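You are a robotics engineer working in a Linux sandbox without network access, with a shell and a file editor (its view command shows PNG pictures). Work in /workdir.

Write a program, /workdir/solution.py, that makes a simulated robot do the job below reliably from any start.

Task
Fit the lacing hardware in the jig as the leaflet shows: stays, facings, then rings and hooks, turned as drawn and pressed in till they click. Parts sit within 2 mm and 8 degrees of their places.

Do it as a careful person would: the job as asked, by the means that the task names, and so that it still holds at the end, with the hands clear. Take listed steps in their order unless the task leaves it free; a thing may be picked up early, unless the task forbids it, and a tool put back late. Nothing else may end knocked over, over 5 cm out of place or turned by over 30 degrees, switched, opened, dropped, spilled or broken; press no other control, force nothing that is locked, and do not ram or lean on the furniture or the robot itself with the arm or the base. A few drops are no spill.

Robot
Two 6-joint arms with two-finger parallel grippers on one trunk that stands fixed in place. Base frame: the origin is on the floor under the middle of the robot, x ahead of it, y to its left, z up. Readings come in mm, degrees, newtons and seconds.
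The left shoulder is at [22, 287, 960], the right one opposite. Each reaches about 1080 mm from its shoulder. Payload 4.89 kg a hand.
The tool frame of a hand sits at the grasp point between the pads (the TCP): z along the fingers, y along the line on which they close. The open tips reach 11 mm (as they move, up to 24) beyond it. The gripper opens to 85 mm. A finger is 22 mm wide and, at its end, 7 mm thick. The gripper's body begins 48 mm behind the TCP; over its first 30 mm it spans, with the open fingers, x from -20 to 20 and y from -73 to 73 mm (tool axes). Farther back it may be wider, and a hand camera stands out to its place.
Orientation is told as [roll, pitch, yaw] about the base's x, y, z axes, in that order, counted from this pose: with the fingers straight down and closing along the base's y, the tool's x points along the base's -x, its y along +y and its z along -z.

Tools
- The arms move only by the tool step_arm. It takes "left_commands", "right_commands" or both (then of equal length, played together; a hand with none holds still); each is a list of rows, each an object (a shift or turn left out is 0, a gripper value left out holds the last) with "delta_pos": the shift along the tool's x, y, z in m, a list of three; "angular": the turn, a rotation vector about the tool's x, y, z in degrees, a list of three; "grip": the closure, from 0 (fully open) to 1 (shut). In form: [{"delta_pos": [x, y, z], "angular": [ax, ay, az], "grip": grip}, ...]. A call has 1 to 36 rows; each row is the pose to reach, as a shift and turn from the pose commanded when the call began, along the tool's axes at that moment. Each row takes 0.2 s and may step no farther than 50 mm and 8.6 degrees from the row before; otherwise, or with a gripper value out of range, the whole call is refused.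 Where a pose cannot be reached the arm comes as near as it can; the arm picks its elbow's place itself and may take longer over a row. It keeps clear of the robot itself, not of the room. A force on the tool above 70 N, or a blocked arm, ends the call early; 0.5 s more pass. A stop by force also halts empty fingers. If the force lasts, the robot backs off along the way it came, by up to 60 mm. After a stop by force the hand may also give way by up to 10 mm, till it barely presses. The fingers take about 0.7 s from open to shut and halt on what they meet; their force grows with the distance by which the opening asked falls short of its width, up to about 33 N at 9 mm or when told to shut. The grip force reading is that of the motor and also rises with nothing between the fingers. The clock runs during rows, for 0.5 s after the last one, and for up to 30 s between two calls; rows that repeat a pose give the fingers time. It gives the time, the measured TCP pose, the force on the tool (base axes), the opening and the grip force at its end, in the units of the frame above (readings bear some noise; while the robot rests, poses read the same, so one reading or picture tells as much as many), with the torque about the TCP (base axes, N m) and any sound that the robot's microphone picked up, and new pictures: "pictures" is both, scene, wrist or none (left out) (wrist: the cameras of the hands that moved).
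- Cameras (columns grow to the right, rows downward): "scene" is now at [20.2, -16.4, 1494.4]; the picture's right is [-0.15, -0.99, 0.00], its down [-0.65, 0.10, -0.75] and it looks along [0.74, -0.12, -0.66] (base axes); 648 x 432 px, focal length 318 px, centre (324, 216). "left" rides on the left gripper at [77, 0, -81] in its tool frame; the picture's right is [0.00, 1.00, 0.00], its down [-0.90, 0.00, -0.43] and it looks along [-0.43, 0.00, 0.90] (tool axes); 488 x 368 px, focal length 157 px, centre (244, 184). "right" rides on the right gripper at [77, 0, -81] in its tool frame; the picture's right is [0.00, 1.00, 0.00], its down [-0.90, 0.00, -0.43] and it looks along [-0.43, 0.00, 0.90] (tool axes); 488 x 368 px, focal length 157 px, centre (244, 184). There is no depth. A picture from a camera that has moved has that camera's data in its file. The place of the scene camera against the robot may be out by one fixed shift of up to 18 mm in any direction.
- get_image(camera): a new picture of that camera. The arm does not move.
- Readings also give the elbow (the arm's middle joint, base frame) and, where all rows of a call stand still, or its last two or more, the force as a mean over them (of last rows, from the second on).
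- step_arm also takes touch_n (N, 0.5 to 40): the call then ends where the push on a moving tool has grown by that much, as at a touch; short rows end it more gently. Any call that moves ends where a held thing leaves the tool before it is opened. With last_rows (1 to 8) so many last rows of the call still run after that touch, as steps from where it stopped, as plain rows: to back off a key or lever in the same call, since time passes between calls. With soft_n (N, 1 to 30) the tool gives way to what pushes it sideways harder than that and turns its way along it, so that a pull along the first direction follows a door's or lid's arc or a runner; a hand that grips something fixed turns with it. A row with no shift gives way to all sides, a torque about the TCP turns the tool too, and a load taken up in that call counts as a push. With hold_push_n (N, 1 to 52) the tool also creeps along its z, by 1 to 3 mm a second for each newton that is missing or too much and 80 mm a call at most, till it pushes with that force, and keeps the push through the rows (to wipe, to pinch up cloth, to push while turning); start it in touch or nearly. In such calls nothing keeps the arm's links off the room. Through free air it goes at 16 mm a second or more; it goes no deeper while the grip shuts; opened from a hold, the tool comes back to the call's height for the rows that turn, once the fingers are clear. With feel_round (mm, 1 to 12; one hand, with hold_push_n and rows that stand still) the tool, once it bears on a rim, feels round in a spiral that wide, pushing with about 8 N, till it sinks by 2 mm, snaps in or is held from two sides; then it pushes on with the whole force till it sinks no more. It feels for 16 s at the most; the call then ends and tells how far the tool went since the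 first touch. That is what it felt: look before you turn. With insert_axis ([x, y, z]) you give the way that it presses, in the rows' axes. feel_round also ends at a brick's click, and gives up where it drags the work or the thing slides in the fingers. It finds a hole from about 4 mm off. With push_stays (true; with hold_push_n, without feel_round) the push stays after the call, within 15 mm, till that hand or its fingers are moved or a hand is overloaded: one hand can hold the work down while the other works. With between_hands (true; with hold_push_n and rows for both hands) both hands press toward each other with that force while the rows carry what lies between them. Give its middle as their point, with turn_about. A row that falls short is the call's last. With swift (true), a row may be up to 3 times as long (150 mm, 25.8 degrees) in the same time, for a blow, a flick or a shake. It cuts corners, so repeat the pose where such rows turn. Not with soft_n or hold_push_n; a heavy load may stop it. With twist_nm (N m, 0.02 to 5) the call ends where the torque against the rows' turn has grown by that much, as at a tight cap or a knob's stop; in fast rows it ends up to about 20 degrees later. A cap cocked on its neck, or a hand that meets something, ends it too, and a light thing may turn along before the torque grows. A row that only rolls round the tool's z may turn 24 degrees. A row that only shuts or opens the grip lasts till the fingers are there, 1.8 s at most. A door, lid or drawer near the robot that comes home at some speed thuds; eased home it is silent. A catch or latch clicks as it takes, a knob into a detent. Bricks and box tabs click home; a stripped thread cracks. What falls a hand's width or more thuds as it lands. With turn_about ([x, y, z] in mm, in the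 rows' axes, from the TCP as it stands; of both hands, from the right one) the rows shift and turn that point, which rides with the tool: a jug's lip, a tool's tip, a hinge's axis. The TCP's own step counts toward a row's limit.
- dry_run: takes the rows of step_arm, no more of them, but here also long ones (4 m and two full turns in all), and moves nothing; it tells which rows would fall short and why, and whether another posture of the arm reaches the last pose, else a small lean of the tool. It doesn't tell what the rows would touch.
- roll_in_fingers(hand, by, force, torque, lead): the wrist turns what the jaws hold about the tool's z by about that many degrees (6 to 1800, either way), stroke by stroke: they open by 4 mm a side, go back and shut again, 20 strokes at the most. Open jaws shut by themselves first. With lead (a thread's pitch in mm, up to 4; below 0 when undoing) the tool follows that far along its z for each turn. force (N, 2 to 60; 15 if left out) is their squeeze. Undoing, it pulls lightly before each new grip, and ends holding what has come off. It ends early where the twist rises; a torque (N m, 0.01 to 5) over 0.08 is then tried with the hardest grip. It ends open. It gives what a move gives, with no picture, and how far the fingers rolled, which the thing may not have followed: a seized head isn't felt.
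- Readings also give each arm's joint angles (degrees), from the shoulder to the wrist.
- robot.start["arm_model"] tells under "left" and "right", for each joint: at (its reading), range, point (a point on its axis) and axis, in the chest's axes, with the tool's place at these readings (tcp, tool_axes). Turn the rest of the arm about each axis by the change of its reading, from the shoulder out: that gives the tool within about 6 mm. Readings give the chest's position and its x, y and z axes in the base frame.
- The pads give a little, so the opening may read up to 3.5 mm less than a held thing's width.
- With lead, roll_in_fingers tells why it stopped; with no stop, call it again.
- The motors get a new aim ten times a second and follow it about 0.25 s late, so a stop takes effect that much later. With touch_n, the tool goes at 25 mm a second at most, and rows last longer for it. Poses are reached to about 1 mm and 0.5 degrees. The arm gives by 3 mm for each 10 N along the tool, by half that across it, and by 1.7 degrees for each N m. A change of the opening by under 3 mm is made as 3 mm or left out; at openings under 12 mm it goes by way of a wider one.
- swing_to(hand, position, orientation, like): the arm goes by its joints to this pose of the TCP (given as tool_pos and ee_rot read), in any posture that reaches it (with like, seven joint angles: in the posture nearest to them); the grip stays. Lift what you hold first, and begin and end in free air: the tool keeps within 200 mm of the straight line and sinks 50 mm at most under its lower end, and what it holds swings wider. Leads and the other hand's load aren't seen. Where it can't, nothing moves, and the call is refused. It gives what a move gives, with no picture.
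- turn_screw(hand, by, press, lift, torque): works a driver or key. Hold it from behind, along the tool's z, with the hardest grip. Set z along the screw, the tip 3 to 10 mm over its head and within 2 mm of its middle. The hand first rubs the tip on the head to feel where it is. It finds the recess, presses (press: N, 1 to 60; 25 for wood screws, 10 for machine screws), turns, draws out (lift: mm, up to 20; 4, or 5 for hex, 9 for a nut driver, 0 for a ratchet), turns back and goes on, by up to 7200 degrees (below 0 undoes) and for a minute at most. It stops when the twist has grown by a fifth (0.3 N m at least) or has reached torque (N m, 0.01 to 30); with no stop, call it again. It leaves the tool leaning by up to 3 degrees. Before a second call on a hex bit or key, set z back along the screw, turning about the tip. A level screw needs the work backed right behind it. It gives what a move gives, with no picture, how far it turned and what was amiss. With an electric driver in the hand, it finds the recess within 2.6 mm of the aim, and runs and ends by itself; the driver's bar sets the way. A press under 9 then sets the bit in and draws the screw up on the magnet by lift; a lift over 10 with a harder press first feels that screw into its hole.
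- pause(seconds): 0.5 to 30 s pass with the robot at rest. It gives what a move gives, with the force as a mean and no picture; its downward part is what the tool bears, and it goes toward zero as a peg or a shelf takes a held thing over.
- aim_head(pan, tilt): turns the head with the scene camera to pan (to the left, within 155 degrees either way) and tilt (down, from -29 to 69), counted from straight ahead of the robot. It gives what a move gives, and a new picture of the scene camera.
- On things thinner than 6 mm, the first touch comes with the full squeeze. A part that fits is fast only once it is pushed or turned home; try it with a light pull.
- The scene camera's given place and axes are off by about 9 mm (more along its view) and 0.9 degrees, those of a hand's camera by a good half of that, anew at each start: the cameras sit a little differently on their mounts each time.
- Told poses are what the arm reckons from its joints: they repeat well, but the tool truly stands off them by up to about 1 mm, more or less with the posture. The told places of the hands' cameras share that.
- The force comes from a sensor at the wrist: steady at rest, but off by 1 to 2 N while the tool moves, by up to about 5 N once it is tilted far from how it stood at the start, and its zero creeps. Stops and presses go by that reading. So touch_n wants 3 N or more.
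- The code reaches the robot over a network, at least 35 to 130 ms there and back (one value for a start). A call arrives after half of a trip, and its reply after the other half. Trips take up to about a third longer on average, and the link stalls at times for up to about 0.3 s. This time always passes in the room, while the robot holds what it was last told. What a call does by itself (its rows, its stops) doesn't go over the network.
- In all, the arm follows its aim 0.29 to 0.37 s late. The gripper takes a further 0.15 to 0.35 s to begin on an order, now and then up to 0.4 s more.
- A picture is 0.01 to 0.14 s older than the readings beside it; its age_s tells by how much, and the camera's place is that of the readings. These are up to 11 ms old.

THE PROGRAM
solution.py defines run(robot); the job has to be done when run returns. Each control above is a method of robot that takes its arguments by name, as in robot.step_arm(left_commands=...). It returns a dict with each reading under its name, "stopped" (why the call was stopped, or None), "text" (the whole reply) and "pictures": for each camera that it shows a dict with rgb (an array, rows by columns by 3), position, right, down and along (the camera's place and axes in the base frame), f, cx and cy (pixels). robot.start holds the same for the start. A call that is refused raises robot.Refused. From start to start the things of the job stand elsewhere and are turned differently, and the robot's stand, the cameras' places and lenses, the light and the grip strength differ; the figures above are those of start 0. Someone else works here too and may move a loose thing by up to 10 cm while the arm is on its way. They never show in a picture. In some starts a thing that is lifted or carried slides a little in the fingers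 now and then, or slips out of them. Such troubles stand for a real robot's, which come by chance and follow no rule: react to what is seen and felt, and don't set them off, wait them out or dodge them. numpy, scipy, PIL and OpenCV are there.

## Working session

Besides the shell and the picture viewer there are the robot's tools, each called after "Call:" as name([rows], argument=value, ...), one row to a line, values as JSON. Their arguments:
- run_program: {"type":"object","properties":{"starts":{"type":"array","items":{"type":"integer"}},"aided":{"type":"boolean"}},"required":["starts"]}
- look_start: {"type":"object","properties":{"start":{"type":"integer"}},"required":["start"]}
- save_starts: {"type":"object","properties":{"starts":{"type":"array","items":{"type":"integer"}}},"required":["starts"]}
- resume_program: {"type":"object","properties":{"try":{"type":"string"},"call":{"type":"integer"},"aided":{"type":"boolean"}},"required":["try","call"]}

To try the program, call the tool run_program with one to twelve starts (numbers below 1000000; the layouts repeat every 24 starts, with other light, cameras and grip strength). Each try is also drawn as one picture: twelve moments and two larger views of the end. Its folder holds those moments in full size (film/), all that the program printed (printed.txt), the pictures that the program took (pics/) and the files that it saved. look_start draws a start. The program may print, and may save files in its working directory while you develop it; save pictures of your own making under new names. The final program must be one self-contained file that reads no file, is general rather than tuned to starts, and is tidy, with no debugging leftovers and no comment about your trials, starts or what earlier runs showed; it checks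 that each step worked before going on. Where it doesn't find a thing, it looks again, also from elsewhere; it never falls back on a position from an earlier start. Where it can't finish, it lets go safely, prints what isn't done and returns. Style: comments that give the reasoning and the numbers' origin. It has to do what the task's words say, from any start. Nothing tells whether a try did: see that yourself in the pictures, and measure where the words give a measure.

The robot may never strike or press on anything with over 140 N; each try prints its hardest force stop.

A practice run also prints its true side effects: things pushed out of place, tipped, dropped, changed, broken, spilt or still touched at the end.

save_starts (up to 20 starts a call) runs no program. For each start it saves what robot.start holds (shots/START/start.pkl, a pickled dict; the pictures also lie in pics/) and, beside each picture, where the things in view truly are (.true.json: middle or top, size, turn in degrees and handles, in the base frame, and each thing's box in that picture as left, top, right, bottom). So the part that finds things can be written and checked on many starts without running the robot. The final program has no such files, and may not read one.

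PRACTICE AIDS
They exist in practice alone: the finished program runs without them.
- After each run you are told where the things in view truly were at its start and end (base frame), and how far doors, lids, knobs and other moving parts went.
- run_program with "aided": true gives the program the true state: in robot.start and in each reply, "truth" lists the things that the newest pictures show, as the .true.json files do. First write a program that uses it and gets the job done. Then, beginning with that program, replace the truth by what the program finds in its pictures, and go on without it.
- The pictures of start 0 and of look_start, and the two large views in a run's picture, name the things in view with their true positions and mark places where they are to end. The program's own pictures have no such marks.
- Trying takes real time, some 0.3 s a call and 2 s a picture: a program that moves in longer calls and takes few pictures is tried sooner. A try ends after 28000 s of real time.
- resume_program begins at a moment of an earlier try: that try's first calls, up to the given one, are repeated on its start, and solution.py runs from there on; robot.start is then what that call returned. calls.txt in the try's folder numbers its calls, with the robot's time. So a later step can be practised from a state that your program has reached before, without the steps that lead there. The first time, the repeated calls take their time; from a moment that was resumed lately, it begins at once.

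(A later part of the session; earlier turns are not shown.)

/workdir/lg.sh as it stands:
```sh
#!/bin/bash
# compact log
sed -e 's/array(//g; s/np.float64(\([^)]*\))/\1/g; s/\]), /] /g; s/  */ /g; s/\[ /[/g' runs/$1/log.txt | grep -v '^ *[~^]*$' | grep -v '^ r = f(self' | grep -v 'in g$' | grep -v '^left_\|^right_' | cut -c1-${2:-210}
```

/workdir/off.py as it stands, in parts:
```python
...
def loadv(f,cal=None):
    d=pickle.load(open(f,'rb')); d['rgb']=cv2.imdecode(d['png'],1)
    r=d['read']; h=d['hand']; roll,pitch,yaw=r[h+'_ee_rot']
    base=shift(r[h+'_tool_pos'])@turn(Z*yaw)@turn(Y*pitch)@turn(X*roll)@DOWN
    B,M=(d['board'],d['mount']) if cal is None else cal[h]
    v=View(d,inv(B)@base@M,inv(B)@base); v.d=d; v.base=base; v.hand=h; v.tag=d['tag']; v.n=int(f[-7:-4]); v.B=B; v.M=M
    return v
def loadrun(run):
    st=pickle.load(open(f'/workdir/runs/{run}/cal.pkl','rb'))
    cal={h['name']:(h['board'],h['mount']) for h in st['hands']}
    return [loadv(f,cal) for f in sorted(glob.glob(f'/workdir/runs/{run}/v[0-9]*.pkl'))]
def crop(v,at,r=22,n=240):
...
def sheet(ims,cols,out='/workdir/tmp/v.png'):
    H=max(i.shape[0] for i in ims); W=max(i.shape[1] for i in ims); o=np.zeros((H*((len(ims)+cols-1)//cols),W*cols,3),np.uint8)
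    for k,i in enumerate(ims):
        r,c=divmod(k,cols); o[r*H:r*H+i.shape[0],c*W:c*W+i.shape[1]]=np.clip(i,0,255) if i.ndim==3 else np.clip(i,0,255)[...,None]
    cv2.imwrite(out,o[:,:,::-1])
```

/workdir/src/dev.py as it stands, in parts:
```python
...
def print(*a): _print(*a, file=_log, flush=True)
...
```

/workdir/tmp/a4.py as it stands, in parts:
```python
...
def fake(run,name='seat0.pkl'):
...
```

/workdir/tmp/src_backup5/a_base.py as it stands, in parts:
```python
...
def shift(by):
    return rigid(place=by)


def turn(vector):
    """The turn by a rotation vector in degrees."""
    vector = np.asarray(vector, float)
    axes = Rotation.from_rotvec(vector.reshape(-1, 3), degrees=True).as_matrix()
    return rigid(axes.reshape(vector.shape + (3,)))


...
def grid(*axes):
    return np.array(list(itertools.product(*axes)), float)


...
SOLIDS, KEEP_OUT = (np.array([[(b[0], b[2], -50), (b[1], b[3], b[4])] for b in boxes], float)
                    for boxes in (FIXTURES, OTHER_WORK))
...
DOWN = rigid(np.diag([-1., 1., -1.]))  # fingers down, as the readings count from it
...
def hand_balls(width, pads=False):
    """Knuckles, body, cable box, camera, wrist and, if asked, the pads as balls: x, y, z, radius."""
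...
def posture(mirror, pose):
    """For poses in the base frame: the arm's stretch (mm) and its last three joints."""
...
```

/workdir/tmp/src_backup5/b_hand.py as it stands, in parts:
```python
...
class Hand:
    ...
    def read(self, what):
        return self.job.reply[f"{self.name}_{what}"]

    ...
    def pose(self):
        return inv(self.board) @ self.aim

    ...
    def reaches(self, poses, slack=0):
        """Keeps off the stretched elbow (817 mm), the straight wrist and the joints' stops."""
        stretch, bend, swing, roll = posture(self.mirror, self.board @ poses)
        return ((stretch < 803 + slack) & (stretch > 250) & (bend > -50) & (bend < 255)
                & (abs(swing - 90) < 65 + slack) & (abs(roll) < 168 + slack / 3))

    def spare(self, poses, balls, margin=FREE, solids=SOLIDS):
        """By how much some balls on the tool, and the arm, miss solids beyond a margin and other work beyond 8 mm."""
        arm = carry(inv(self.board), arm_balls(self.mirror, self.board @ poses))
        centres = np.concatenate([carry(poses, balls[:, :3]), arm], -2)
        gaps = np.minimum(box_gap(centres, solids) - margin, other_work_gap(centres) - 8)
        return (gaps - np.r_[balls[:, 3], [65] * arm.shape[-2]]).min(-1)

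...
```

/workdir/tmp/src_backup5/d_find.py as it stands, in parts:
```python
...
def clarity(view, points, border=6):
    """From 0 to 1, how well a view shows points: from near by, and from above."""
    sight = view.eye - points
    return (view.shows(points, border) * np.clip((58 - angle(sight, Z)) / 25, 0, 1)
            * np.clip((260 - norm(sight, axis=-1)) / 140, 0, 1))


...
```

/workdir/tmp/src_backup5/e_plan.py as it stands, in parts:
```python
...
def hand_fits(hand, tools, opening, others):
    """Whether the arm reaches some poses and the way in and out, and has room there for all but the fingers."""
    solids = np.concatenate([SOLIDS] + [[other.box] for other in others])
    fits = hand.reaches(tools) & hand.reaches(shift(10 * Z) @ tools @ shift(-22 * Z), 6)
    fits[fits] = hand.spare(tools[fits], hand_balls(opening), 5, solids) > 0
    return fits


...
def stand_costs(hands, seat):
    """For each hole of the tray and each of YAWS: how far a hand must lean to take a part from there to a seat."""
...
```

View /workdir/runs/026_start27/film.png

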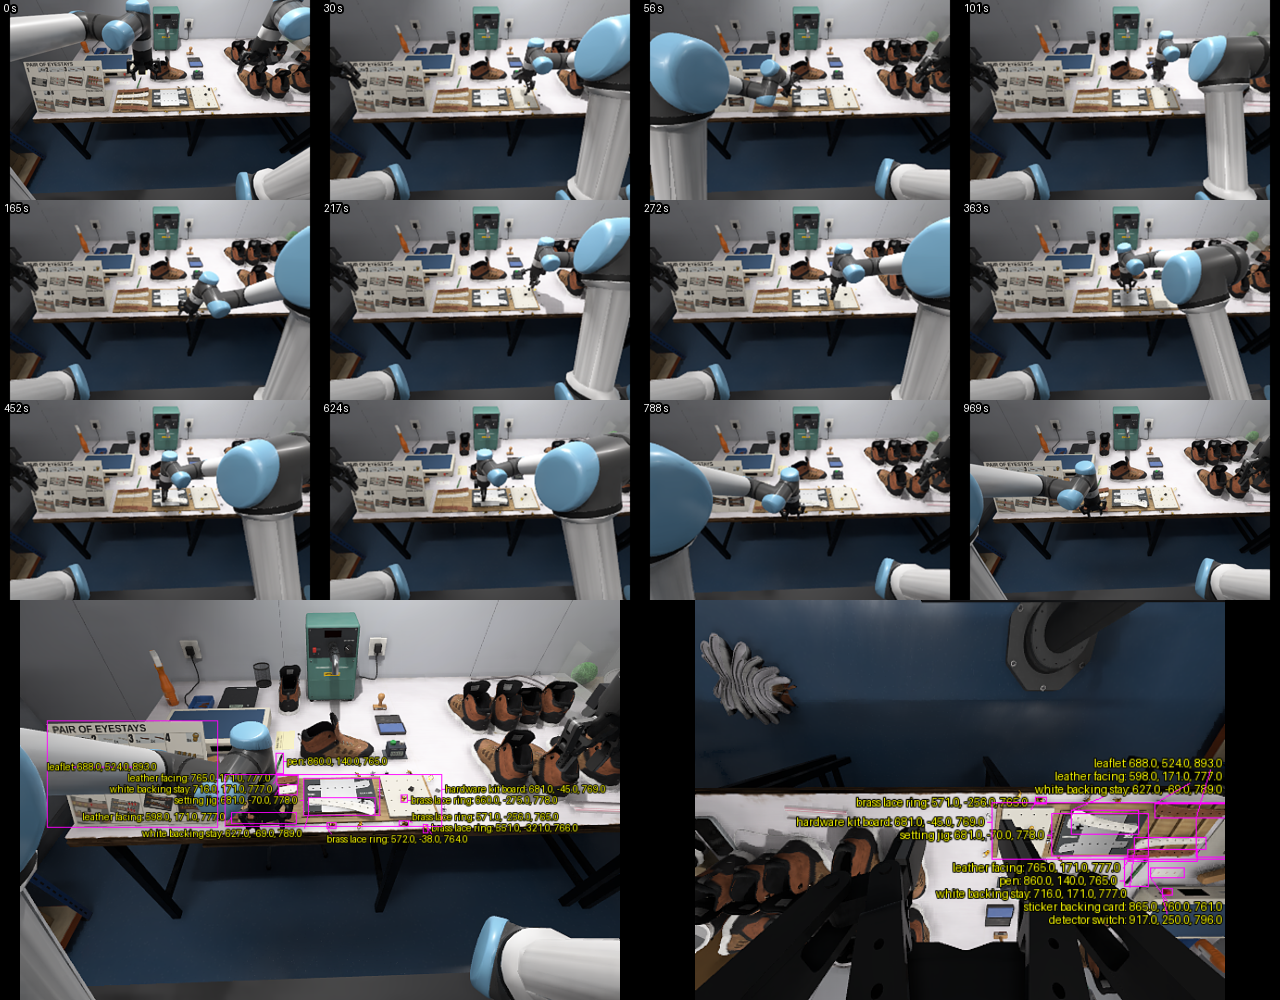

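```bash
cd /workdir && grep SURVEY runs/026_start27/log.txt | tail -1 | tr ';' '\n' | sed 's/  */ /g'; cat > tmp/q.py <<'E'
from off import *
V={v.n:v for v in loadrun('026_start27')}
at=np.array([-30,-75,30.])
vs=[v for v in V.values() if v.n>42 and clarity(v,at)>.2]
print([v.n for v in vs])
ims=[]
for v in vs[:8]+vs[-7:]:
    im,to=crop(v,at,45,250); im=im.copy(); cv2.putText(im,str(v.n),(5,20),0,.6,(255,0,0),2); ims.append(im)
sheet(ims,5)
E
PYTHONPATH=$PYTHONPATH:. python3 tmp/q.py
```

```text
[310 v70 c92] SURVEY 16 rin [-114.4 -56.4 6.2] yaw 64 t53
 bla [ 17.9 -237.1 20.4] yaw 138 t0 HOLE
 rin [-107.1 30.7 8.1] yaw -8 t17
 rin [-131.1 -250.6 7.3] yaw 30 t89
 rin [-110.1 -186.5 6.2] yaw -21 t62
 sil [ 28.5 -138.2 15. ] yaw 176 t110
 sil [ -8.3 -134.1 14.9] yaw -31 t97
 rin [ 83.3 -323.9 9.2] yaw 45 t157
 rin [ 115.1 -257.9 5.1] yaw 96 t65
 rin [109.9 -69.5 4.3] yaw -63 t52
 sil [ 115.1 -129. 8.7] yaw 19 t91
 sil [ 117.2 -176.2 6.4] yaw 179 t112
 sil [ -57.3 -327.2 7. ] yaw -29 t110
 sil [ 22.8 -332.6 6.3] yaw 158 t106
 rin [38.3 10.8 25.2] yaw -101 t21
 sil [ 205.6 -240. 9.5] yaw 7 t131Traceback (most recent call last):
  File "/workdir/tmp/q.py", line 2, in <module>
    V={v.n:v for v in loadrun('026_start27')}
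                      ~~~~~~~^^^^^^^^^^^^^^^
  File "/workdir/off.py", line 12, in loadrun
    st=pickle.load(open(f'/workdir/runs/{run}/cal.pkl','rb'))
                   ~~~~^^^^^^^^^^^^^^^^^^^^^^^^^^^^^^^^^^^^^
FileNotFoundError: [Errno 2] No such file or directory: '/workdir/runs/026_start27/cal.pkl'
```

View /workdir/tmp/v.png

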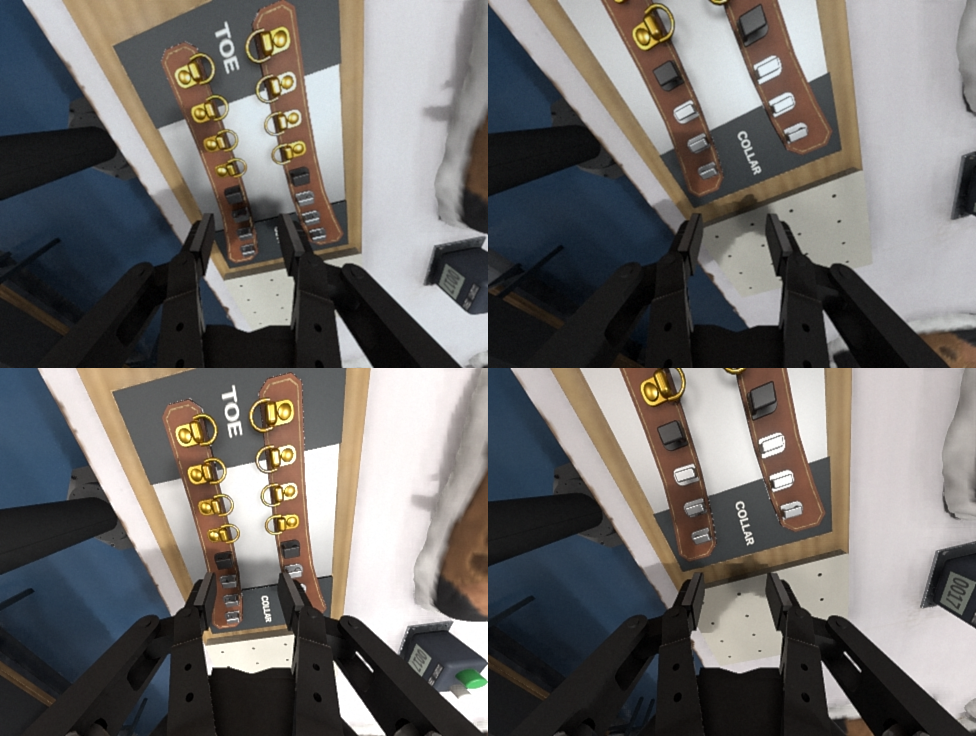

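```bash
cd /workdir && cat > tmp/q.py <<'E'
from off import *
V={v.n:v for v in [loadv(f) for f in sorted(glob.glob('/workdir/runs/026_start27/v[0-9]*.pkl'))]}
ims=[]
for at,k in ((np.array([-30,-75,30.]),10),(np.array([205.6,-240,8.]),5)):
    vs=[v for v in V.values() if v.n>42 and clarity(v,at)>.1]
    print([v.n for v in vs])
    for v in vs[:k]:
        im,to=crop(v,at,45,250); im=im.copy(); cv2.putText(im,str(v.n),(5,20),0,.6,(255,0,0),2); ims.append(im)
sheet(ims,5)
E
PYTHONPATH=$PYTHONPATH:. python3 tmp/q.py
```

```text
[55, 56, 57, 77, 78, 79, 80, 81, 84, 87, 88, 89, 90, 91, 94, 95, 96, 97, 98, 99, 102, 105, 106, 107, 108, 109, 112, 114, 115, 116, 117, 118, 121, 124, 125, 126, 127, 128, 131, 132, 133, 134, 135, 136, 137, 138, 141, 142, 143, 144, 145, 151, 152, 153, 163, 164, 175, 176, 187, 188]
[59, 60]
```

View /workdir/tmp/v.png

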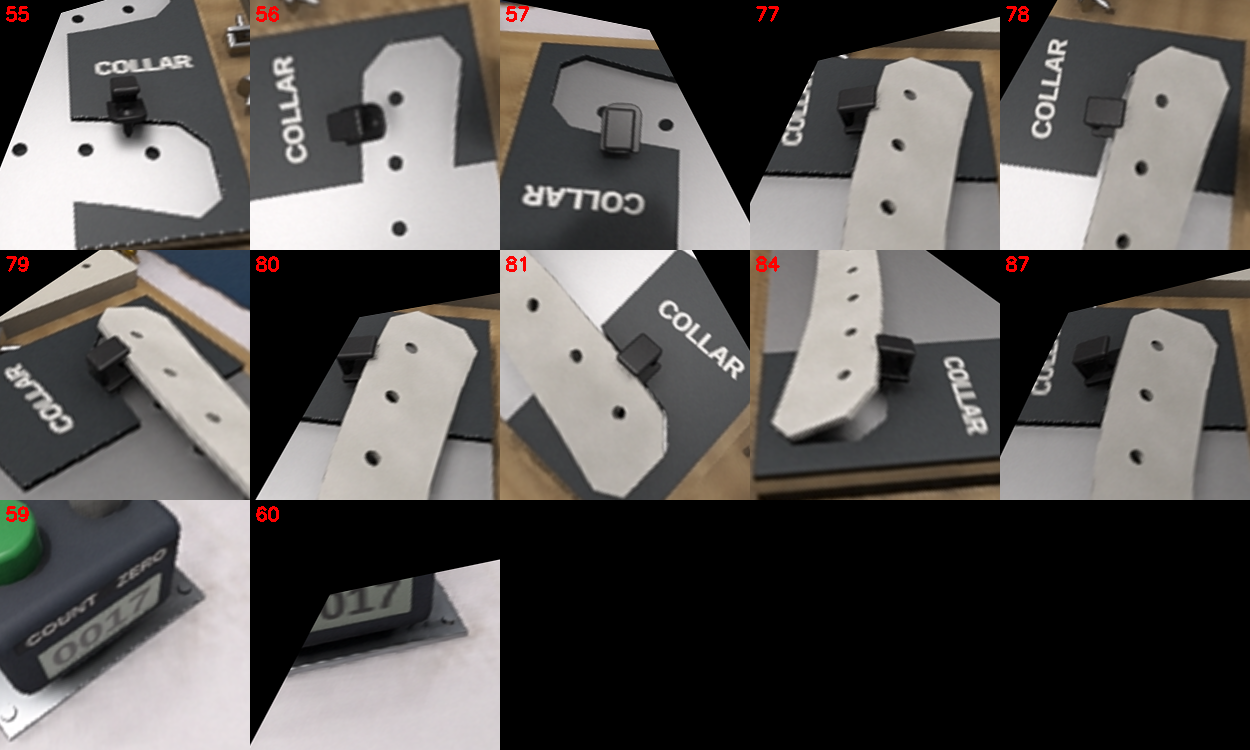

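```bash
cd /workdir && echo == 29; python3 st.py 026_start29 | cut -c1-200 | tail -45; echo == 31; python3 st.py 026_start31 | cut -c1-200 | tail -25; ./lg.sh 026_start31 200 | tail -30
```

```text
== 29
675 v82 rin@-24,-231,18 t0H fit_part r 0 l0/28.7
729 v84 rin@-107,-0,5 t61 r k2 0>0 l61 c127 w25.6/24.1
762 v86 rin@-28,-202,24 t61 r k0 2>60 l1A c28 w28.7/28.1
796 v89 rin@-16,-240,24 t62 r k0 2>60 l2A c29 w28.7/28.7
834 v91 rin@-22,-232,18 t0H fit_part r 0 l0/28.7
872 v93 rin@120,-241,5 t61 r k2 0>-5 l64 c130 w22.6/7.9
903 v95 rin@-27,-233,26 t92 r k0 10>75 l17A c50 w28.7/28.7
937 v97 rin@-68,-231,18 t0H fit_part r 0 l0/28.7
978 v99 rin@-114,-299,5 t62 r k0 4>60 l2A c30 w28.7/28.4
1015 v101 rin@-31,-242,18 t0H fit_part r 0 l0/28.7
1052 v103 rin@-71,-336,9 t177 r k1 45>60 l76 c112 w17.4/17.5
 !something slipped out of the right hand
1092 round [] 15 sil [131. -183.2 7.3] yaw -34 t109
1108 v111 rin@-124,-159,9 t176 r k0 60>20 l98 c117 w28.7/28.7
1144 v113 rin@-27,-236,28 t105 r k2 15>75 l16A c69 w28.1/28.7
1183 v115 rin@-76,-196,18 t0H fit_part r 0 l0/28.7
1344 v145 sil@115,-294,6 t108
1377 v148 none@210,134,6
1402 v151 none@180,-10,6
1418 v154 none@208,-208,6
1436 v157 none@98,-300,14
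1449 v160 none@-72,-114,19
1467 v163 none@-2,-72,34
1483 v166 none@-72,116,19
1483 SURVEY 15
1580 v189 none@174,-2,6
1596 v192 none@210,-226,6
1596 SURVEY 16
1728 v222 sil@114,-294,6 t107
1744 v225 none@160,2,6
1758 v228 none@2,92,34
1773 v231 none@174,18,6
1792 v234 none@96,-290,14
1806 v237 none@-138,-312,6
1819 v240 none@-94,-294,14
1835 v243 none@-138,-188,6
1850 v246 none@204,-196,6
1866 v249 none@72,116,19
1887 v252 none@2,-324,6
1903 v255 none@0,-100,34
1928 v258 none@-104,-82,6
1944 v261 none@-94,-148,14
1944 SURVEY 15
 !<run_path>.Trouble: no ring could be found and fitted
 !END fitted 7 laid 4 sim 1944 real 1953 cpu 357 mem 282
== 31
1445 round [] 16 rin [27. -136.2 17. ] yaw -102 t175
1452 v169 rin@27,-136,17 t177 r k2 30>55 l93 c150 w27.8/27.5
1490 v172 rin@-24,-204,24 t61 r k0 1>60 l1A c28 w28.7/28.7
1522 v174 rin@-21,-197,18 t0H fit_part r 0 l0/28.7
1559 v176 bla@-96,-10,15 t101 r k2 15>-10 l94 c110 w21.1/21.5
1592 v178 bla@-27,-198,26 t102 r k0 15>80 l7A c48 w16.8/17.1
1629 v180 bla@-72,-164,20 t0H fit_part r 0 l0/16.8
1705 SURVEY 16
1725 v202 bla@-41,-312,10 t179 r k0 38>60 l84 c116 w16.8/16.8
1761 v204 bla@-29,-236,26 t99 r k0 15>-80 l4A c43 w16.8/17.1
1800 v206 bla@-72,-165,20 t0H fit_part r 0 l0/16.8 feel
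 !the pin did not find its hole
1883 round [0. 0. 0.1 -0.6 -0.4 -0. ] 15 sil [110.3 -176.1 5.6] yaw 42 
2016 v243 none@-136,-190,6
2037 v246 none@208,-208,6
2069 v249 none@210,136,6
2085 v252 none@-72,-114,19
2104 v255 none@-136,-54,6
2121 v258 none@0,92,34
2121 SURVEY 16
2138 v261 none@2,85,44
2161 round [-0. -0. -0.3 0.5 0. 0. ] 15 sil [-110.5 -294. 8.7] yaw 156 
2220 SURVEY 16
 !<run_path>.Trouble: no black hook could be found and fitted
 !END fitted 9 laid 4 sim 2220 real 2813 cpu 304 mem 304
[1790 v204 c553] let go [-91. -159.9 38.4] F [3.3, 0.4, 0.8] w 17.1 the force on the tool ch 
[1800 v206 c557] inspect [-71.4 -165.3 24.9] -> bla [-71.6 -165.1 20.4] yaw 140 t0 HOLE (2, 1.31) []
[1800 v206 c557] DO fit_part right pick 0 width 16.8 kind 0 cost 31.3 opening 24.8 lean 0
[1817 v206 c562] took 16.8 at [-0.2 0. 0.1]
[1831 v206 c564] hover bla [-30.7 -12.3 46.9] yaw -90 t0 []
[1850 v206 c566] press (26,) 4 [-25.3 -13.3 64.2] F [3.8, 3.4, 8.5] w 2.9 {'first touch': [4.6, -1.2, -3.1]}
trying again: the pin did not find its hole
[1864 v206 c569] let go [-72.9 -166.6 54.6] F [0.6, 0.3, 1.8] w 2.9 the force on the tool ch 
[1883 v212 c577] ROUND [0. 0. 0.1 -0.6 -0.4 -0. ] 15 sil [110.3 -176.1 5.6] yaw 42 t109
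[2016 v243 c610] inspect [-136. -190. 6.] -> None (2, 0) []
[2037 v246 c614] inspect [208. -208. 6.] -> None (2, 0) []
[2069 v249 c619] inspect [210. 136. 6.] -> None (3, 0) []
[2085 v252 c622] inspect [-72. -114. 19.] -> None (3, 0) []
[2104 v255 c625] inspect [-136. -54. 6.] -> None (2, 0) []
[2121 v258 c628] inspect [0. 92. 34.] -> None (2, 1.07) []
[2121 v258 c628] SURVEY 16 sil [-92.6 60.2 14.6] yaw 5 t110; sil [114.1 52.2 6.1] yaw -118 t109; sil [110. -175.8 5.7] yaw 41 t111; sil [51.2 -310.3 7.5] yaw -71 t116; sil [111. -119.8 5.5] yaw 169 t1
[2138 v261 c631] inspect [1.6 85. 44.4] -> None (2, 0) []
[2161 v267 c637] ROUND [-0. -0. -0.3 0.5 0. 0. ] 15 sil [-110.5 -294. 8.7] yaw 156 t110
[2220 v287 c658] SURVEY 16 sil [50.1 -310.7 7. ] yaw -60 t111; sil [-91.7 60.6 13.8] yaw 15 t109; sil [114.8 51.5 6.1] yaw -120 t107; sil [-110.7 -293.9 8.9] yaw 154 t112; sil [109.7 -176.6 6.4] yaw 3
Traceback (most recent call last):
 File "solution.py", line 1927, in guarded
 try: f()
 File "solution.py", line 1949, in work
 job.work()
 File "solution.py", line 1833, in work
 self.fill(seat)
 File "solution.py", line 1814, in fill
 raise Trouble(f"no {seat.shape.name} could be found and fitted")
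<run_path>.Trouble: no black hook could be found and fitted
END fitted 9 laid 4 sim 2220 real 2813 cpu 304 mem 304
```

```bash
cd /workdir && ls runs/026_start29 | grep -v '^v[0-9]' ; ./lg.sh 026_start29 260 | sed -n '/^\[1052 /,/^\[1108 /p'; grep SURVEY runs/026_start31/log.txt | tail -2 | tr ';' '\n' | sed 's/  */ /g'; sed -n 562,570p runs/026_start31/calls.txt | cut -c1-260; cat > tmp/q.py <<'E'
from off import *
V={v.n:v for v in loadrun('026_start31')}
ims=[]
for at,k in ((np.array([-31,-12,35.]),10),):
    vs=[v for v in V.values() if v.n>206 and clarity(v,at)>.1]
    print([v.n for v in vs])
    for v in vs[:k]:
        im,to=crop(v,at,60,250); im=im.copy(); cv2.putText(im,str(v.n),(5,20),0,.6,(255,0,0),2); ims.append(im)
sheet(ims,5)
E
PYTHONPATH=$PYTHONPATH:. python3 tmp/q.py
```

```text
cal.pkl
calls.txt
film
film.png
log.txt
pics
printed.txt
seat0.pkl
seat1.pkl
seat2.pkl
seat3.pkl
seat4.pkl
seat5.pkl
seat6.pkl
seat7.pkl
solution.py
[1052 v103 c327] inspect [-71.3 -335.6 8.6] -> rin [-71.3 -336.1 8.8] yaw -85 t177 (2, 1.81) [('bra', [-71.5, -336. , 7.8] -87.0, 180)]
[1052 v103 c327] DO shift_part right pick 45 width 17.4 kind 1 cost 111.7 opening 25.4 pitch 60 lean 76.5 sink -4 aimed 0 hole 6
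[1065 v103 c332] took 17.5 at [-0.1 0. -0.1]
trying again: something slipped out of the right hand
[1071 v103 c333] let go [-9.4 -246.1 50.6] F [1.1, -1.2, 1.0] w 0.0 the held thing left the 
[1092 v109 c341] ROUND [0. 0. 0. 0. 0. 0.] 15 sil [131. -183.2 7.3] yaw -34 t109
[1108 v111 c344] inspect [-123.9 -159.4 8.7] -> rin [-123.5 -159.2 8.6] yaw -2 t176 (2, 1.71) [('bra', [-124.1, -159.9, 8. ] -4.0, 180)]
[2121 v258 c628] SURVEY 16 sil [-92.6 60.2 14.6] yaw 5 t110
 sil [114.1 52.2 6.1] yaw -118 t109
 sil [ 110. -175.8 5.7] yaw 41 t111
 sil [ 51.2 -310.3 7.5] yaw -71 t116
 sil [ 111. -119.8 5.5] yaw 169 t106
 sil [-109.5 -294.6 8.7] yaw 157 t110
 sil [ 1.6 85. 44.4] yaw -5 t11
[2220 v287 c658] SURVEY 16 sil [ 50.1 -310.7 7. ] yaw -60 t111
 sil [-91.7 60.6 13.8] yaw 15 t109
 sil [114.8 51.5 6.1] yaw -120 t107
 sil [-110.7 -293.9 8.9] yaw 154 t112
 sil [ 109.7 -176.6 6.4] yaw 34 t109
 sil [ 111. -120.1 6.4] yaw -167 t110
 sil [ 208.1 -245.4 14.9] yaw 179 t28
562 1816.9 s step_arm
563 1825.0 s step_arm
564 1830.7 s step_arm
565 1832.2 s step_arm
566 1849.5 s step_arm
567 1857.6 s step_arm
568 1862.9 s step_arm
569 1864.2 s step_arm
570 1865.8 s step_arm
[208, 209, 224, 226, 227, 256, 262, 263, 265, 272, 273]
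```

View /workdir/tmp/v.png

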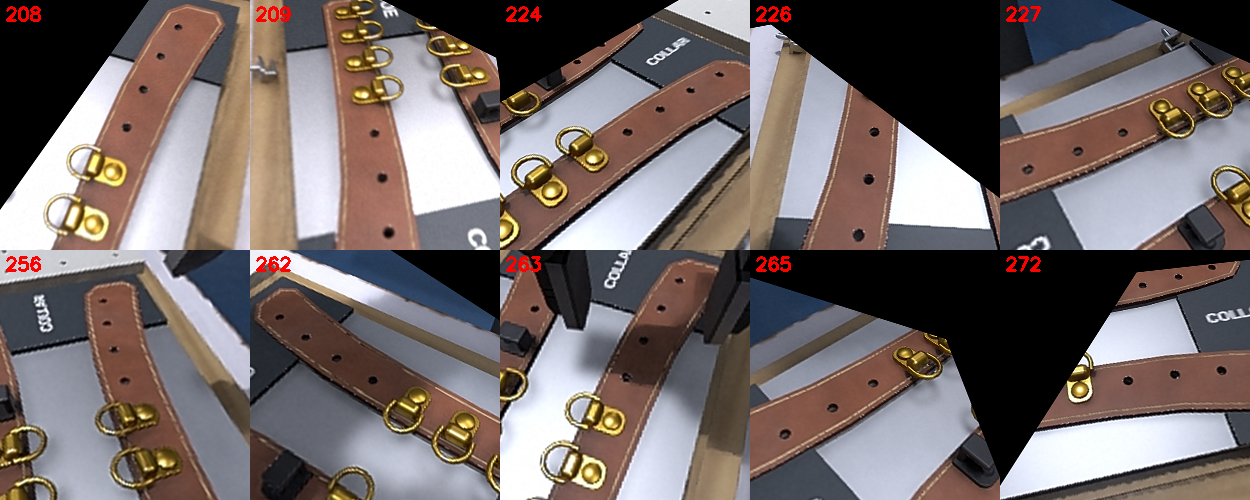

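```bash
cd /workdir && cat > tmp/q.py <<'E'
from off import *
V={v.n:v for v in loadrun('026_start31')}
ims=[]
for n in (206,207,208,230,260,287):
    v=V[n]; im=np.clip(255*(v.rgb[150:368,94:394]/255.)**.6,0,255).astype(np.uint8); im=cv2.resize(im,None,fx=1.5,fy=1.5,interpolation=cv2.INTER_CUBIC); cv2.putText(im,f'{v.n} {v.hand} {v.d["read"][v.hand+"_width"]}',(5,20),0,.6,(255,0,0),2); ims.append(im)
sheet(ims,3)
E
PYTHONPATH=$PYTHONPATH:. python3 tmp/q.py; cat runs/026_start31/printed.txt | tail -5
```

```text
END fitted 9 laid 4 sim 2220 real 2813 cpu 304 mem 304
```

View /workdir/tmp/v.png

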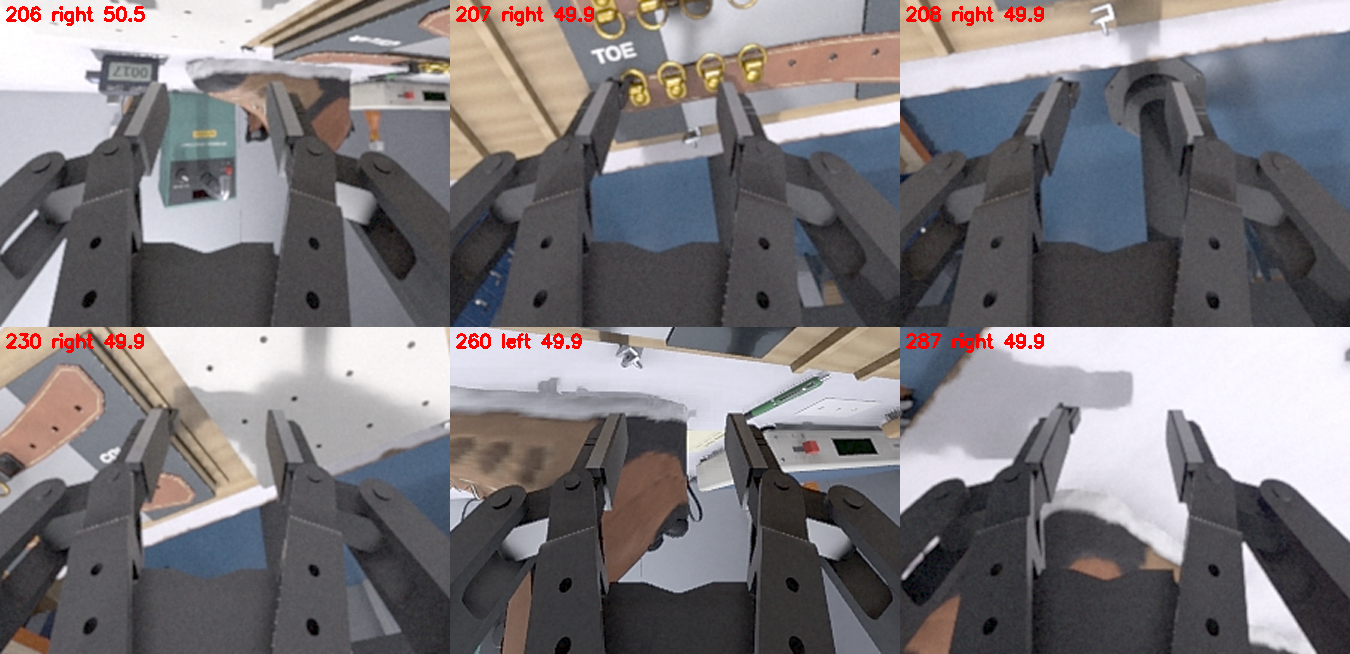

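```bash
cd /workdir && echo == 34; python3 st.py 026_start34 | cut -c1-170 | head -48; grep -n 'stopped\|trying' runs/026_start34/log.txt | cut -c1-250
```

```text
== 34

128 SURVEY 16
162 near stay carry_strip r 0/27.1
201 near stay
208 far stay carry_strip r 0/27.1
247 far stay
254 near facing carry_strip r 0/27.1
293 near facing
300 far facing carry_strip l 25/28.1
348 far facing
362 v62 rin@-20,-237,18 t0H fit_part r 0 l0/28.7
406 v64 rin@-67,-277,18 t0H fit_part r 0 l0/28.7
446 v66 rin@-96,39,7 t9 r k1 5>10 l2A c34 w17.4/14.5
485 v68 rin@-22,-235,25 t62 r k0 8>55 l0A c29 w28.7/28.7
516 v70 rin@-20,-236,18 t0H fit_part r 0 l0/28.7 feel
 !MISS right [22. 61.7 70.7] [24.2 60.6 75.2] [-0.1 0.1 -0.3] [664. 117.3 90. 112.1] [22.5, 
579 v73 rin@20,61,40 t52 r k1 8>-45 l1A c32 w17.4/17.5
610 v75 rin@-32,-234,18 t0H fit_part r 0 l0/28.7
646 v77 rin@108,-251,8 t14 r k2 30>-20 l9A c74 w17.1/17.2
674 v79 rin@-33,-235,18 t0H fit_part r 0 l0/28.7
717 v81 rin@-102,-326,5 t60 r k0 3>60 l1A c32 w28.7/28.7
748 v83 rin@-21,-240,18 t0H fit_part r 0 l0/28.7
782 v85 rin@125,-44,5 t60 r k0 15>-75 l0A c32 w28.7/28.7
811 v87 rin@-68,-196,18 t0H fit_part r 0 l0/28.7 feel
 !the pin did not find its hole
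869 round [] 16 rin [-82. -210.5 27.5] yaw -31 t178
875 v95 rin@-82,-210,27 t180 r k1 53>60 l68 c108 w17.4/17.5
913 v97 rin@-23,-237,30 t51 r k1 1>50 l1A c29 w17.4/17.5
942 v99 rin@-20,-237,18 t0H fit_part r 0 l0/28.7 feel
984 v101 rin@-120,-212,6 t60 r k2 0>0 l60 c125 w13.3/14.5
1011 v103 rin@-26,-240,24 t62 r k0 3>60 l2A c30 w28.7/28.7
1045 v105 rin@-30,-243,18 t0H fit_part r 0 l0/28.7
1087 v107 rin@129,-171,9 t177 r k0 2>80 l98 c120 w28.7/28.7
1123 v109 rin@-72,-202,28 t104 r k0 11>-75 l29A c64 w28.7/28.7
1154 v111 rin@-66,-197,22 t30 r k0 3>30 l0A c31 w28.7/28.7
1191 v114 rin@-25,-230,20 t17 PRESSED 5 False
1210 v116 rin@-24,-231,18 t0H fit_part r 0 l0/28.7
1248 v118 bla@18,-200,20 t0H fit_part r 0 l0/16.8
1284 v120 bla@111,-222,8 t89 r k1 1>-80 l9A c60 w14/13.9
1316 v122 bla@-71,-165,20 t0H fit_part r 0 l0/16.8
1356 v125 none@204,-269,7
1377 round [] 16 sil [-100.2 -63.4 14.5] yaw 110 t110
1385 v133 sil@56,-323,6 t109 r k2 0>60 l97 c121 w18.7/19.5
1422 v135 sil@21,-204,27 t90 r k1 8>-75 l8A c52 w12/11.9
1464 v138 sil@-72,-201,19 t0H fit_part r 0 l0/16.8
1510 v140 sil@-46,-318,6 t108 r k0 30>-10 l68 c103 w16.8/16.8
1545 v142 sil@14,-199,24 t111 r k0 8>-75 l29A c73 w16.8/16.8
1592 v145 sil@-60,-208,25 t108 r k0 8>-75 l26A c59 w16.8/16.8
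111:trying again: the pin did not find its hole
286:no close picture: the right arm was stopped: stopped in row 9 (right hand): the force on the tool passed its limit at 82 N (the readings are from after the stop); the commanded pose is now the measured one
```

```bash
cd /workdir && echo == 32; python3 st.py 026_start32 2000 | cut -c1-150 | head -90
```

```text
== 32

2020 v152 sil@107,-184,6 t116 r k0 8>-80 l43A c95 w16.8/17.3
2056 v154 sil@-62,-235,25 t113 r k0 9>-80 l25A c69 w16.8/16.8
2095 v157 none@-69,-236,21
2104 v159 sil@-48,-229,29 t179 r k0 23>65 l93 c110 w16.8/16.8
2146 v162 sil@-27,-198,25 t109 r k0 8>-80 l22A c61 w16.8/16.8
2177 v164 sil@-72,-238,19 t0H r k0 0>0 l0A c50 w16.8/16.8
2215 v166 sil@18,-237,19 t0H r k1 0>0 l0A c54 w12/12.0
2246 v168 sil@18,-237,19 t0H r k0 0>0 l0A c57 w16.8/16.8
2283 v170 sil@19,-237,19 t0H r k1 0>10 l10A c66 w12/12.0
2314 v172 sil@-26,-238,19 t0H r k0 0>0 l0A c62 w16.8/17.3
2353 v175 sil@18,-238,19 t0H r k0 0>0 l0A c53 w16.8/16.8
2390 v177 sil@18,-237,20 t16 WRONG(sil 18,-237,19 y-150.0 t0) PRESSED 5 False
2414 v180 sil@18,-237,19 t0H r k1 0>0 l0A c75 w12/12.0
2448 v182 sil@18,-238,19 t0H r k0 0>5 l5A c68 w16.8/16.8
2486 v184 sil@-27,-237,19 t0H r k1 0>5 l5A c64 w12/12.0
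2521 v187 sil@18,-237,19 t0H r k1 0>-10 l10A c69 w12/11.2
2554 v189 sil@-26,-238,19 t0H r k2 30>30 l0A c79 w17.8/14.4
2587 v191 sil@18,-237,19 t0H r k2 0>0 l0A c80 w17.7/14.1
2635 v196 sil@21,-238,23 t26 r k1 8>-35 l2A c55 w12/12.5
2668 v198 sil@18,-237,19 t0H r k2 0>5 l5A c74 w16.5/16.8
2705 v200 sil@-27,-238,19 t0H r k1 0>-5 l5A c68 w12/12.0
2738 v202 sil@-26,-237,19 t0H r k1 0>-5 l5A c74 w12/6.7
2772 v204 sil@18,-237,19 t0H r k2 0>5 l5A c78 w16.6/16.8
2808 v206 sil@-27,-237,20 t14 WRONG(sil -27,-237,19 y-120.0 t0) PRESSED 5 False
2835 v209 sil@-27,-237,19 t0H r k2 0>0 l0A c91 w18/18.9
2867 v211 sil@-27,-237,19 t0H r k2 15>15 l0A c76 w16.7/16.8
2901 v213 sil@-27,-237,19 t0H r k2 0>0 l0A c77 w18/18.4
2941 v217 sil@-27,-237,19 t0H r k2 0>10 l10A c80 w17.9/18.4
2972 v219 sil@-27,-237,20 t14 WRONG(sil -27,-237,19 y-127.0 t0) r k0 2>15 l1A c46 w16.8/16.8
2999 v221 sil@-23,-234,24 t48 r k0 4>50 l2A c59 w16.8/17.6
3036 v223 sil@19,-238,19 t0H r k2 0>0 l0A c72 w17/17.3
3068 v226 sil@18,-238,19 t0H r k1 0>0 l0A c63 w12/12.0
3100 v228 sil@-27,-238,19 t0H r k0 0>10 l10A c64 w16.8/17.3
3139 v231 sil@-26,-238,19 t0H r k0 0>0 l0A c74 w16.8/16.8
3179 v233 sil@-27,-237,19 t0H r k2 0>5 l5A c77 w17.2/17.3
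3218 v236 sil@-26,-237,19 t0H r k1 0>10 l10A c76 w12/12.0
3250 v238 sil@18,-237,19 t0H r k1 0>-20 l20A c79 w12/12.0
3286 v240 sil@19,-239,23 t22 r k1 2>25 l3A c62 w12/12.0
3320 v242 sil@-26,-238,19 t0H r k2 0>10 l10A c82 w17.8/16.8
3362 v246 sil@-27,-238,19 t0H r k1 0>0 l0A c80 w12/6.7
3396 v248 sil@-27,-238,19 t0H r k1 0>-5 l5A c72 w12/12.0
3432 v250 sil@18,-237,19 t0H r k1 0>10 l10A c74 w12/12.0
3464 v252 sil@-26,-238,19 t0H r k2 0>-5 l5A c75 w16.5/16.8
3493 v254 sil@-27,-237,19 t0H r k0 0>0 l0A c77 w16.8/17.3
3533 v256 sil@18,-237,19 t0H r k2 0>-5 l5A c73 w16.5/17.3
3564 v258 sil@-27,-237,19 t0H r k0 0>-5 l5A c60 w16.8/17.3
3593 v260 sil@-28,-237,19 t0H r k0 0>5 l5A c55 w16.8/16.8
3635 v263 sil@-27,-237,19 t0H r k0 0>10 l10A c72 w16.8/16.8
3678 v266 sil@-27,-238,19 t0H r k0 0>-5 l5A c62 w16.8/17.3
3706 v268 sil@-27,-238,19 t0H r k1 0>5 l5A c69 w12/11.5
3741 v271 sil@-27,-237,19 t0H r k0 0>0 l0A c58 w16.8/16.8
3782 v273 sil@-27,-237,19 t0H r k0 0>-10 l10A c76 w16.8/17.3
3810 v275 sil@-26,-237,19 t0H r k2 0>5 l5A c91 w11.4/12.0
3844 v277 sil@-27,-237,19 t0H r k2 15>15 l0A c79 w18/18.4
3877 v279 sil@-27,-237,24 t25 WRONG(sil -27,-237,19 y-150.0 t0) r k0 11>-15 l1A c66 w16.8/14.1
3916 v282 sil@-19,-232,25 t110 r k0 8>-75 l28A c81 w16.8/16.8
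3953 v285 sil@-57,-235,25 t113 r k0 8>-75 l30A c90 w16.8/16.8
3992 v288 sil@-70,-236,23 t27 PRESSED 5 False
4020 v290 sil@-70,-236,23 t20 l k0 2>-20 l0A c50 w16.8/17.3
4070 v292 sil@-27,-201,19 t0H r k0 0>0 l0A c56 w16.8/17.3
 !<run_path>.Trouble: no silver hook could be found and fitted
 !END fitted 14 laid 4 sim 4100 real 4495 cpu 349 mem 281
```

```bash
cd /workdir && cat tmp/a4.py | head -30; cat > tmp/q.py <<'E'
exec(open('/workdir/tmp/a4.py').read().split('if __name__')[0])
job=fake('026_start32','seat14.pkl')
seat=job.seats[14]; print(seat.pose[:3,3], [ (p.shape.name,p.middle) for p in job.loose])
costs=stand_costs(job.hands,seat.pose); print(costs.astype(int))
for hand in job.hands:
    pitch, flip = grid(np.arange(-30, 31, 7.5), (0, 180)).T
    grasps = turn(pitch[:, None] * Y) @ turn(flip[:, None] * Z) @ shift(Z * 25) @ DOWN
    g=seat.pose@grasps
    print(hand.name, hand.reaches(g,-4).astype(int), hand_fits(hand,g,36,job.fitted).astype(int))
    print(np.array(posture(hand.mirror,hand.board@g)).round(0))
    print(hand.spare(g, hand_balls(36), 5, SOLIDS))
E
PYTHONPATH=$PYTHONPATH:. python3 tmp/q.py; ./lg.sh 026_start34 250 | sed -n '270,296p'
```

```text
from off import *
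exec(open('src/y_job.py').read())
def fake(run,name='seat0.pkl'):
    st=pickle.load(open(f'runs/{run}/{name}','rb'))
    job=Job.__new__(Job); job.__dict__.update(st['job'])
    job.hands=[]
    for d in st['hands']:
        h=Hand.__new__(Hand); h.__dict__.update(d); h.job=job; job.hands.append(h)
    job.left,job.right=job.hands
    S={s.name:s for s in (RING,BLACK,SILVER)}
    job.loose=[Part(S[n],p) for n,p in st['loose']]; job.busy=st['busy'] and getattr(job,st['busy'])
    job.seats = [Part(shape, shift(jig_holes(side, FACING_TOP)[k]) @ turn(Z * 90 * side)) for k, shape in enumerate(ROW) for side in (1, -1)]
    job.fitted=[]
    return job
if __name__=='__main__':
    job=fake('016_start0'); V=[loadv(f'runs/016_start0/v{n:03d}.pkl') for n in (62,63)]
    pt=np.array([-107.3,-201.6,5.7]); oth=[p for p in job.loose if norm(p.middle-pt)>8]
    part,_=recognise(V,pt,oth,10,8); job.loose=oth+[part]
    c,h,w=job.best_move(part,stand_costs(job.hands,job.seats[-1].pose)); print(c,w.tool,w.opening)
    B=finger_boxes(w.opening)
    for back in (0,1,2,3,4,6):
        T=w.tool@shift(-Z*back)
        print(back,T[:3,3],[round(box_gap(carry(T,grid(*[np.linspace(a,b,15) for a,b in zip(*b)])),SOLIDS).min(),2) for b in B], round(box_gap(carry(inv(T),part.points),B).min(),2))
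[ 39.25 -84.    29.  ] [('silver hook', array([ 106.28, -185.16,    7.2 ])), ('silver hook', array([106.82, 129.92,  10.66]))]
[[ 7  7  7  7  7  7  7  7  7  7  7  7  7  7  7  7  7  7  7  7  7  7  7  7]
 [ 7  7  7  7  7  7  7  7  7  7  7  7  7  7  7  7  7  7  7  7  7  7  7  7]
 [ 7  7  7  7  7  7  7  7  7  7  7  7  7  7  7  7  7  7  7  7  7  7  7  7]
 [ 7  7  7  7  7  7  7  7  7  7  7  7  7  7  7  7  7  7  7  7  7  7  7  7]
 [ 7  7  7  7  7  7  7  7  7  7  7  7  7  7  7  7  7  7  7  7  7  7  7  7]
 [ 7  7  7  7  7  7  7  7  7  7  7  7  7  7  7  7  7  7  7  7  7  7  7  7]
 [ 7  7  7  7  7  7  7  7  7  7  7  7  7  7  7  7  7  7  7  7  7  7  7  7]
 [ 7  7  7  7  7  7  7  7  7  7  7  7  7  7  7  7  7  7  7  7  7  7  7  7]
 [ 7  7  7  7  7  7  7  7  7  7  7  7  7  7  7  7  7  7  7  7  7  7  7  7]
 [ 7  7  7  7  7  7  7  7  7  7  7  7  7  7  7  7  7  7  7  7  7  7  7  7]
 [ 7  7  7  7  7  7  7  7  7  7  7  7  7  7  7  7  7  7  7  7  7  7  7  7]
 [ 7  7  7  7  7  7  7  7  7  7  7  7  7  7  7  7  7  7  7  7  7  7  7  7]
 [ 7  7  7  7  7  7  7 22 22 22 22 22 30 50 50 50 50 50 50 50  7  7  7  7]
 [ 7  7  7  7  7  7  7  7  7 22 22 30 50 50 50 50 50 50 50  7  7  7  7  7]
 [ 7  7  7  7  7  7  7  7  7  7 30 50 50 50 50 50 50  7  7  7  7  7  7  7]
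 [ 7  7  7  7  7  7  7  7  7  7  7  7  7  7  7  7  7  7  7  7  7  7  7  7]]
left [0 0 0 0 0 0 0 0 0 0 1 1 1 1 1 1 1 1] [0 0 0 0 0 0 0 0 0 0 1 1 1 1 1 1 1 1]
[[883. 883. 865. 865. 847. 847. 829. 829. 812. 812. 795. 795. 780. 780. 766. 766. 754. 754.]
 [ 70.  70.  74.  74.  77.  77.  80.  80.  90.  90. 100. 100. 106. 106. 112. 112. 116. 116.]
 [117. 117. 110. 110. 104. 104.  97.  97.  90.  90.  83.  83.  76.  76.  68.  68.  61.  61.]
 [120. -60. 117. -63. 114. -66. 112. -68. 109. -71. 107. -73. 106. -74. 104. -76. 103. -77.]]
[25.66 25.66 28.77 28.77 31.04 31.04 32.41 32.41 32.88 32.88 32.41 32.41 31.04 31.04 28.77 28.77 25.66 25.66]
right [1 1 1 1 1 1 1 1 0 0 0 0 0 0 0 0 0 0] [1 1 1 1 1 1 1 1 0 0 0 0 0 0 0 0 0 0]
[[750. 750. 762. 762. 776. 776. 791. 791. 807. 807. 824. 824. 841. 841. 859. 859. 877. 877.]
 [116. 116. 112. 112. 107. 107. 101. 101.  93.  93.  81.  81.  78.  78.  74.  74.  70.  70.]
 [ 60.  60.  68.  68.  75.  75.  83.  83.  90.  90.  97.  97. 104. 104. 110. 110. 117. 117.]
 [-78. 102. -77. 103. -75. 105. -73. 107. -71. 109. -69. 111. -67. 113. -64. 116. -60. 120.]]
[25.66 25.66 28.77 28.77 31.04 31.04 32.41 32.41 32.88 32.88 32.41 32.41 31.04 31.04 28.77 28.77 25.66 25.66]
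[1926 v161 c621] took 17.2 at [0.2 -0.4 0. ]
[1936 v161 c623] hover sil [-69.2 -167.1 36.6] yaw 150 t23 [('sil', [-70. , -167. , 37.1] 152.0, 21)]
[1938 v161 c624] let go [-86.5 -156.7 36.7] F [0.8, -1.2, 1.8] w 17.2 the force on the tool ch 
[1947 v163 c628] inspect [-69.3 -166.8 21.4] -> sil [-72. -166.2 19.4] yaw 155 t0 HOLE (2, 1.34) []
[1947 v163 c628] DO fit_part right pick 0 width 16.8 kind 0 cost 31.3 opening 24.8 lean 0
[1965 v163 c633] took 17.2 at [0.1 0. -0. ]
[1969 v163 c634] hover sil [39.4 -84. 45.2] yaw 90 t1 []
[1974 v163 c636] press (22,) [39.3 -83.9 53.9] F [-4.0, -1.1, 20.7] w 17.2 {'heard': 'snap'}
[1974 v163 c636] let go [39.3 -83.9 53.9] F [-4.0, -1.1, 20.7] w 17.2 {'heard': 'snap'}
[1978 v163 c639] SEAT 15 silver hook
[1985 v165 c641] inspect [-17. -315.6 10. ] -> sil [-16. -315.2 9.5] yaw -178 t176 (2, 1.28) [('sil', [-16.8, -315. , 9.2] 176.0, 180)]
[1985 v165 c641] DO shift_part right pick 15 width 12 kind 1 cost 118.8 opening 20 pitch 65 lean 100 sink -9.4 aimed 0 hole 10
[2001 v165 c646] took 11.9 at [0.1 -0.3 0.1]
[2007 v165 c647] hover sil [18.8 -236.8 36.9] yaw 60 t100 [('sil', [19.1, -236.9, 36.2] 63.0, 100)]
[2009 v165 c648] let go [32.2 -245. 41.2] F [3.5, 0.0, 3.3] w 11.9 the force on the tool ch 
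no close picture: the right arm fell short of a pose
no close picture: the right arm was stopped: stopped in row 9 (right hand): the force on the tool passed its limit at 82 N (the readings are from after the stop); the commanded pose is now the measured one
[2044 v167 c657] inspect [18. -237. 28.1] -> sil [20.1 -238.1 27.6] yaw 63 t89 (2, 1.34) [('sil', [20.4, -238.1, 27.1] 63.0, 90)]
[2044 v167 c657] DO shift_part right pick 8 width 12 kind 1 cost 42.8 opening 20 pitch -80 lean 1.9 sink 6.9 aimed 1 hole 0
[2066 v167 c663] took 11.9 at [0.1 -0.1 -0.2]
[2075 v167 c665] hover sil [-72. -165.9 37.9] yaw -120 t2 [('sil', [-72. , -166. , 38.1] -119.0, 3)]
[2079 v167 c666] let go [-86.2 -157. 34.2] F [1.1, -1.2, 2.4] w 11.9 {'tops so far': '1, the hardest at 82 N'}
[2092 v170 c671] inspect [-71.6 -165.2 21.5] -> sil [-71. -165.5 19.4] yaw -120 t0 HOLE (3, 1.16) [('sil', [-71. , -165. , 19.1] -120.0, 0)]
[2092 v170 c671] DO fit_part right pick 0 width 16.8 kind 0 cost 31.3 opening 24.8 lean 0
[2111 v170 c676] took 16.8 at [-0.1 -0.1 0. ]
[2114 v170 c677] hover sil [-38.5 -84.1 45.4] yaw -90 t0 [('sil', [-39.2, -84. , 46.1] -90.0, 1)]
[2119 v170 c679] press (22,) [-38.7 -83.9 53.9] F [-4.8, -1.8, 22.0] w 16.8 {'heard': 'snap', 'tops so far': '1, the hardest at 82 N'}
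```

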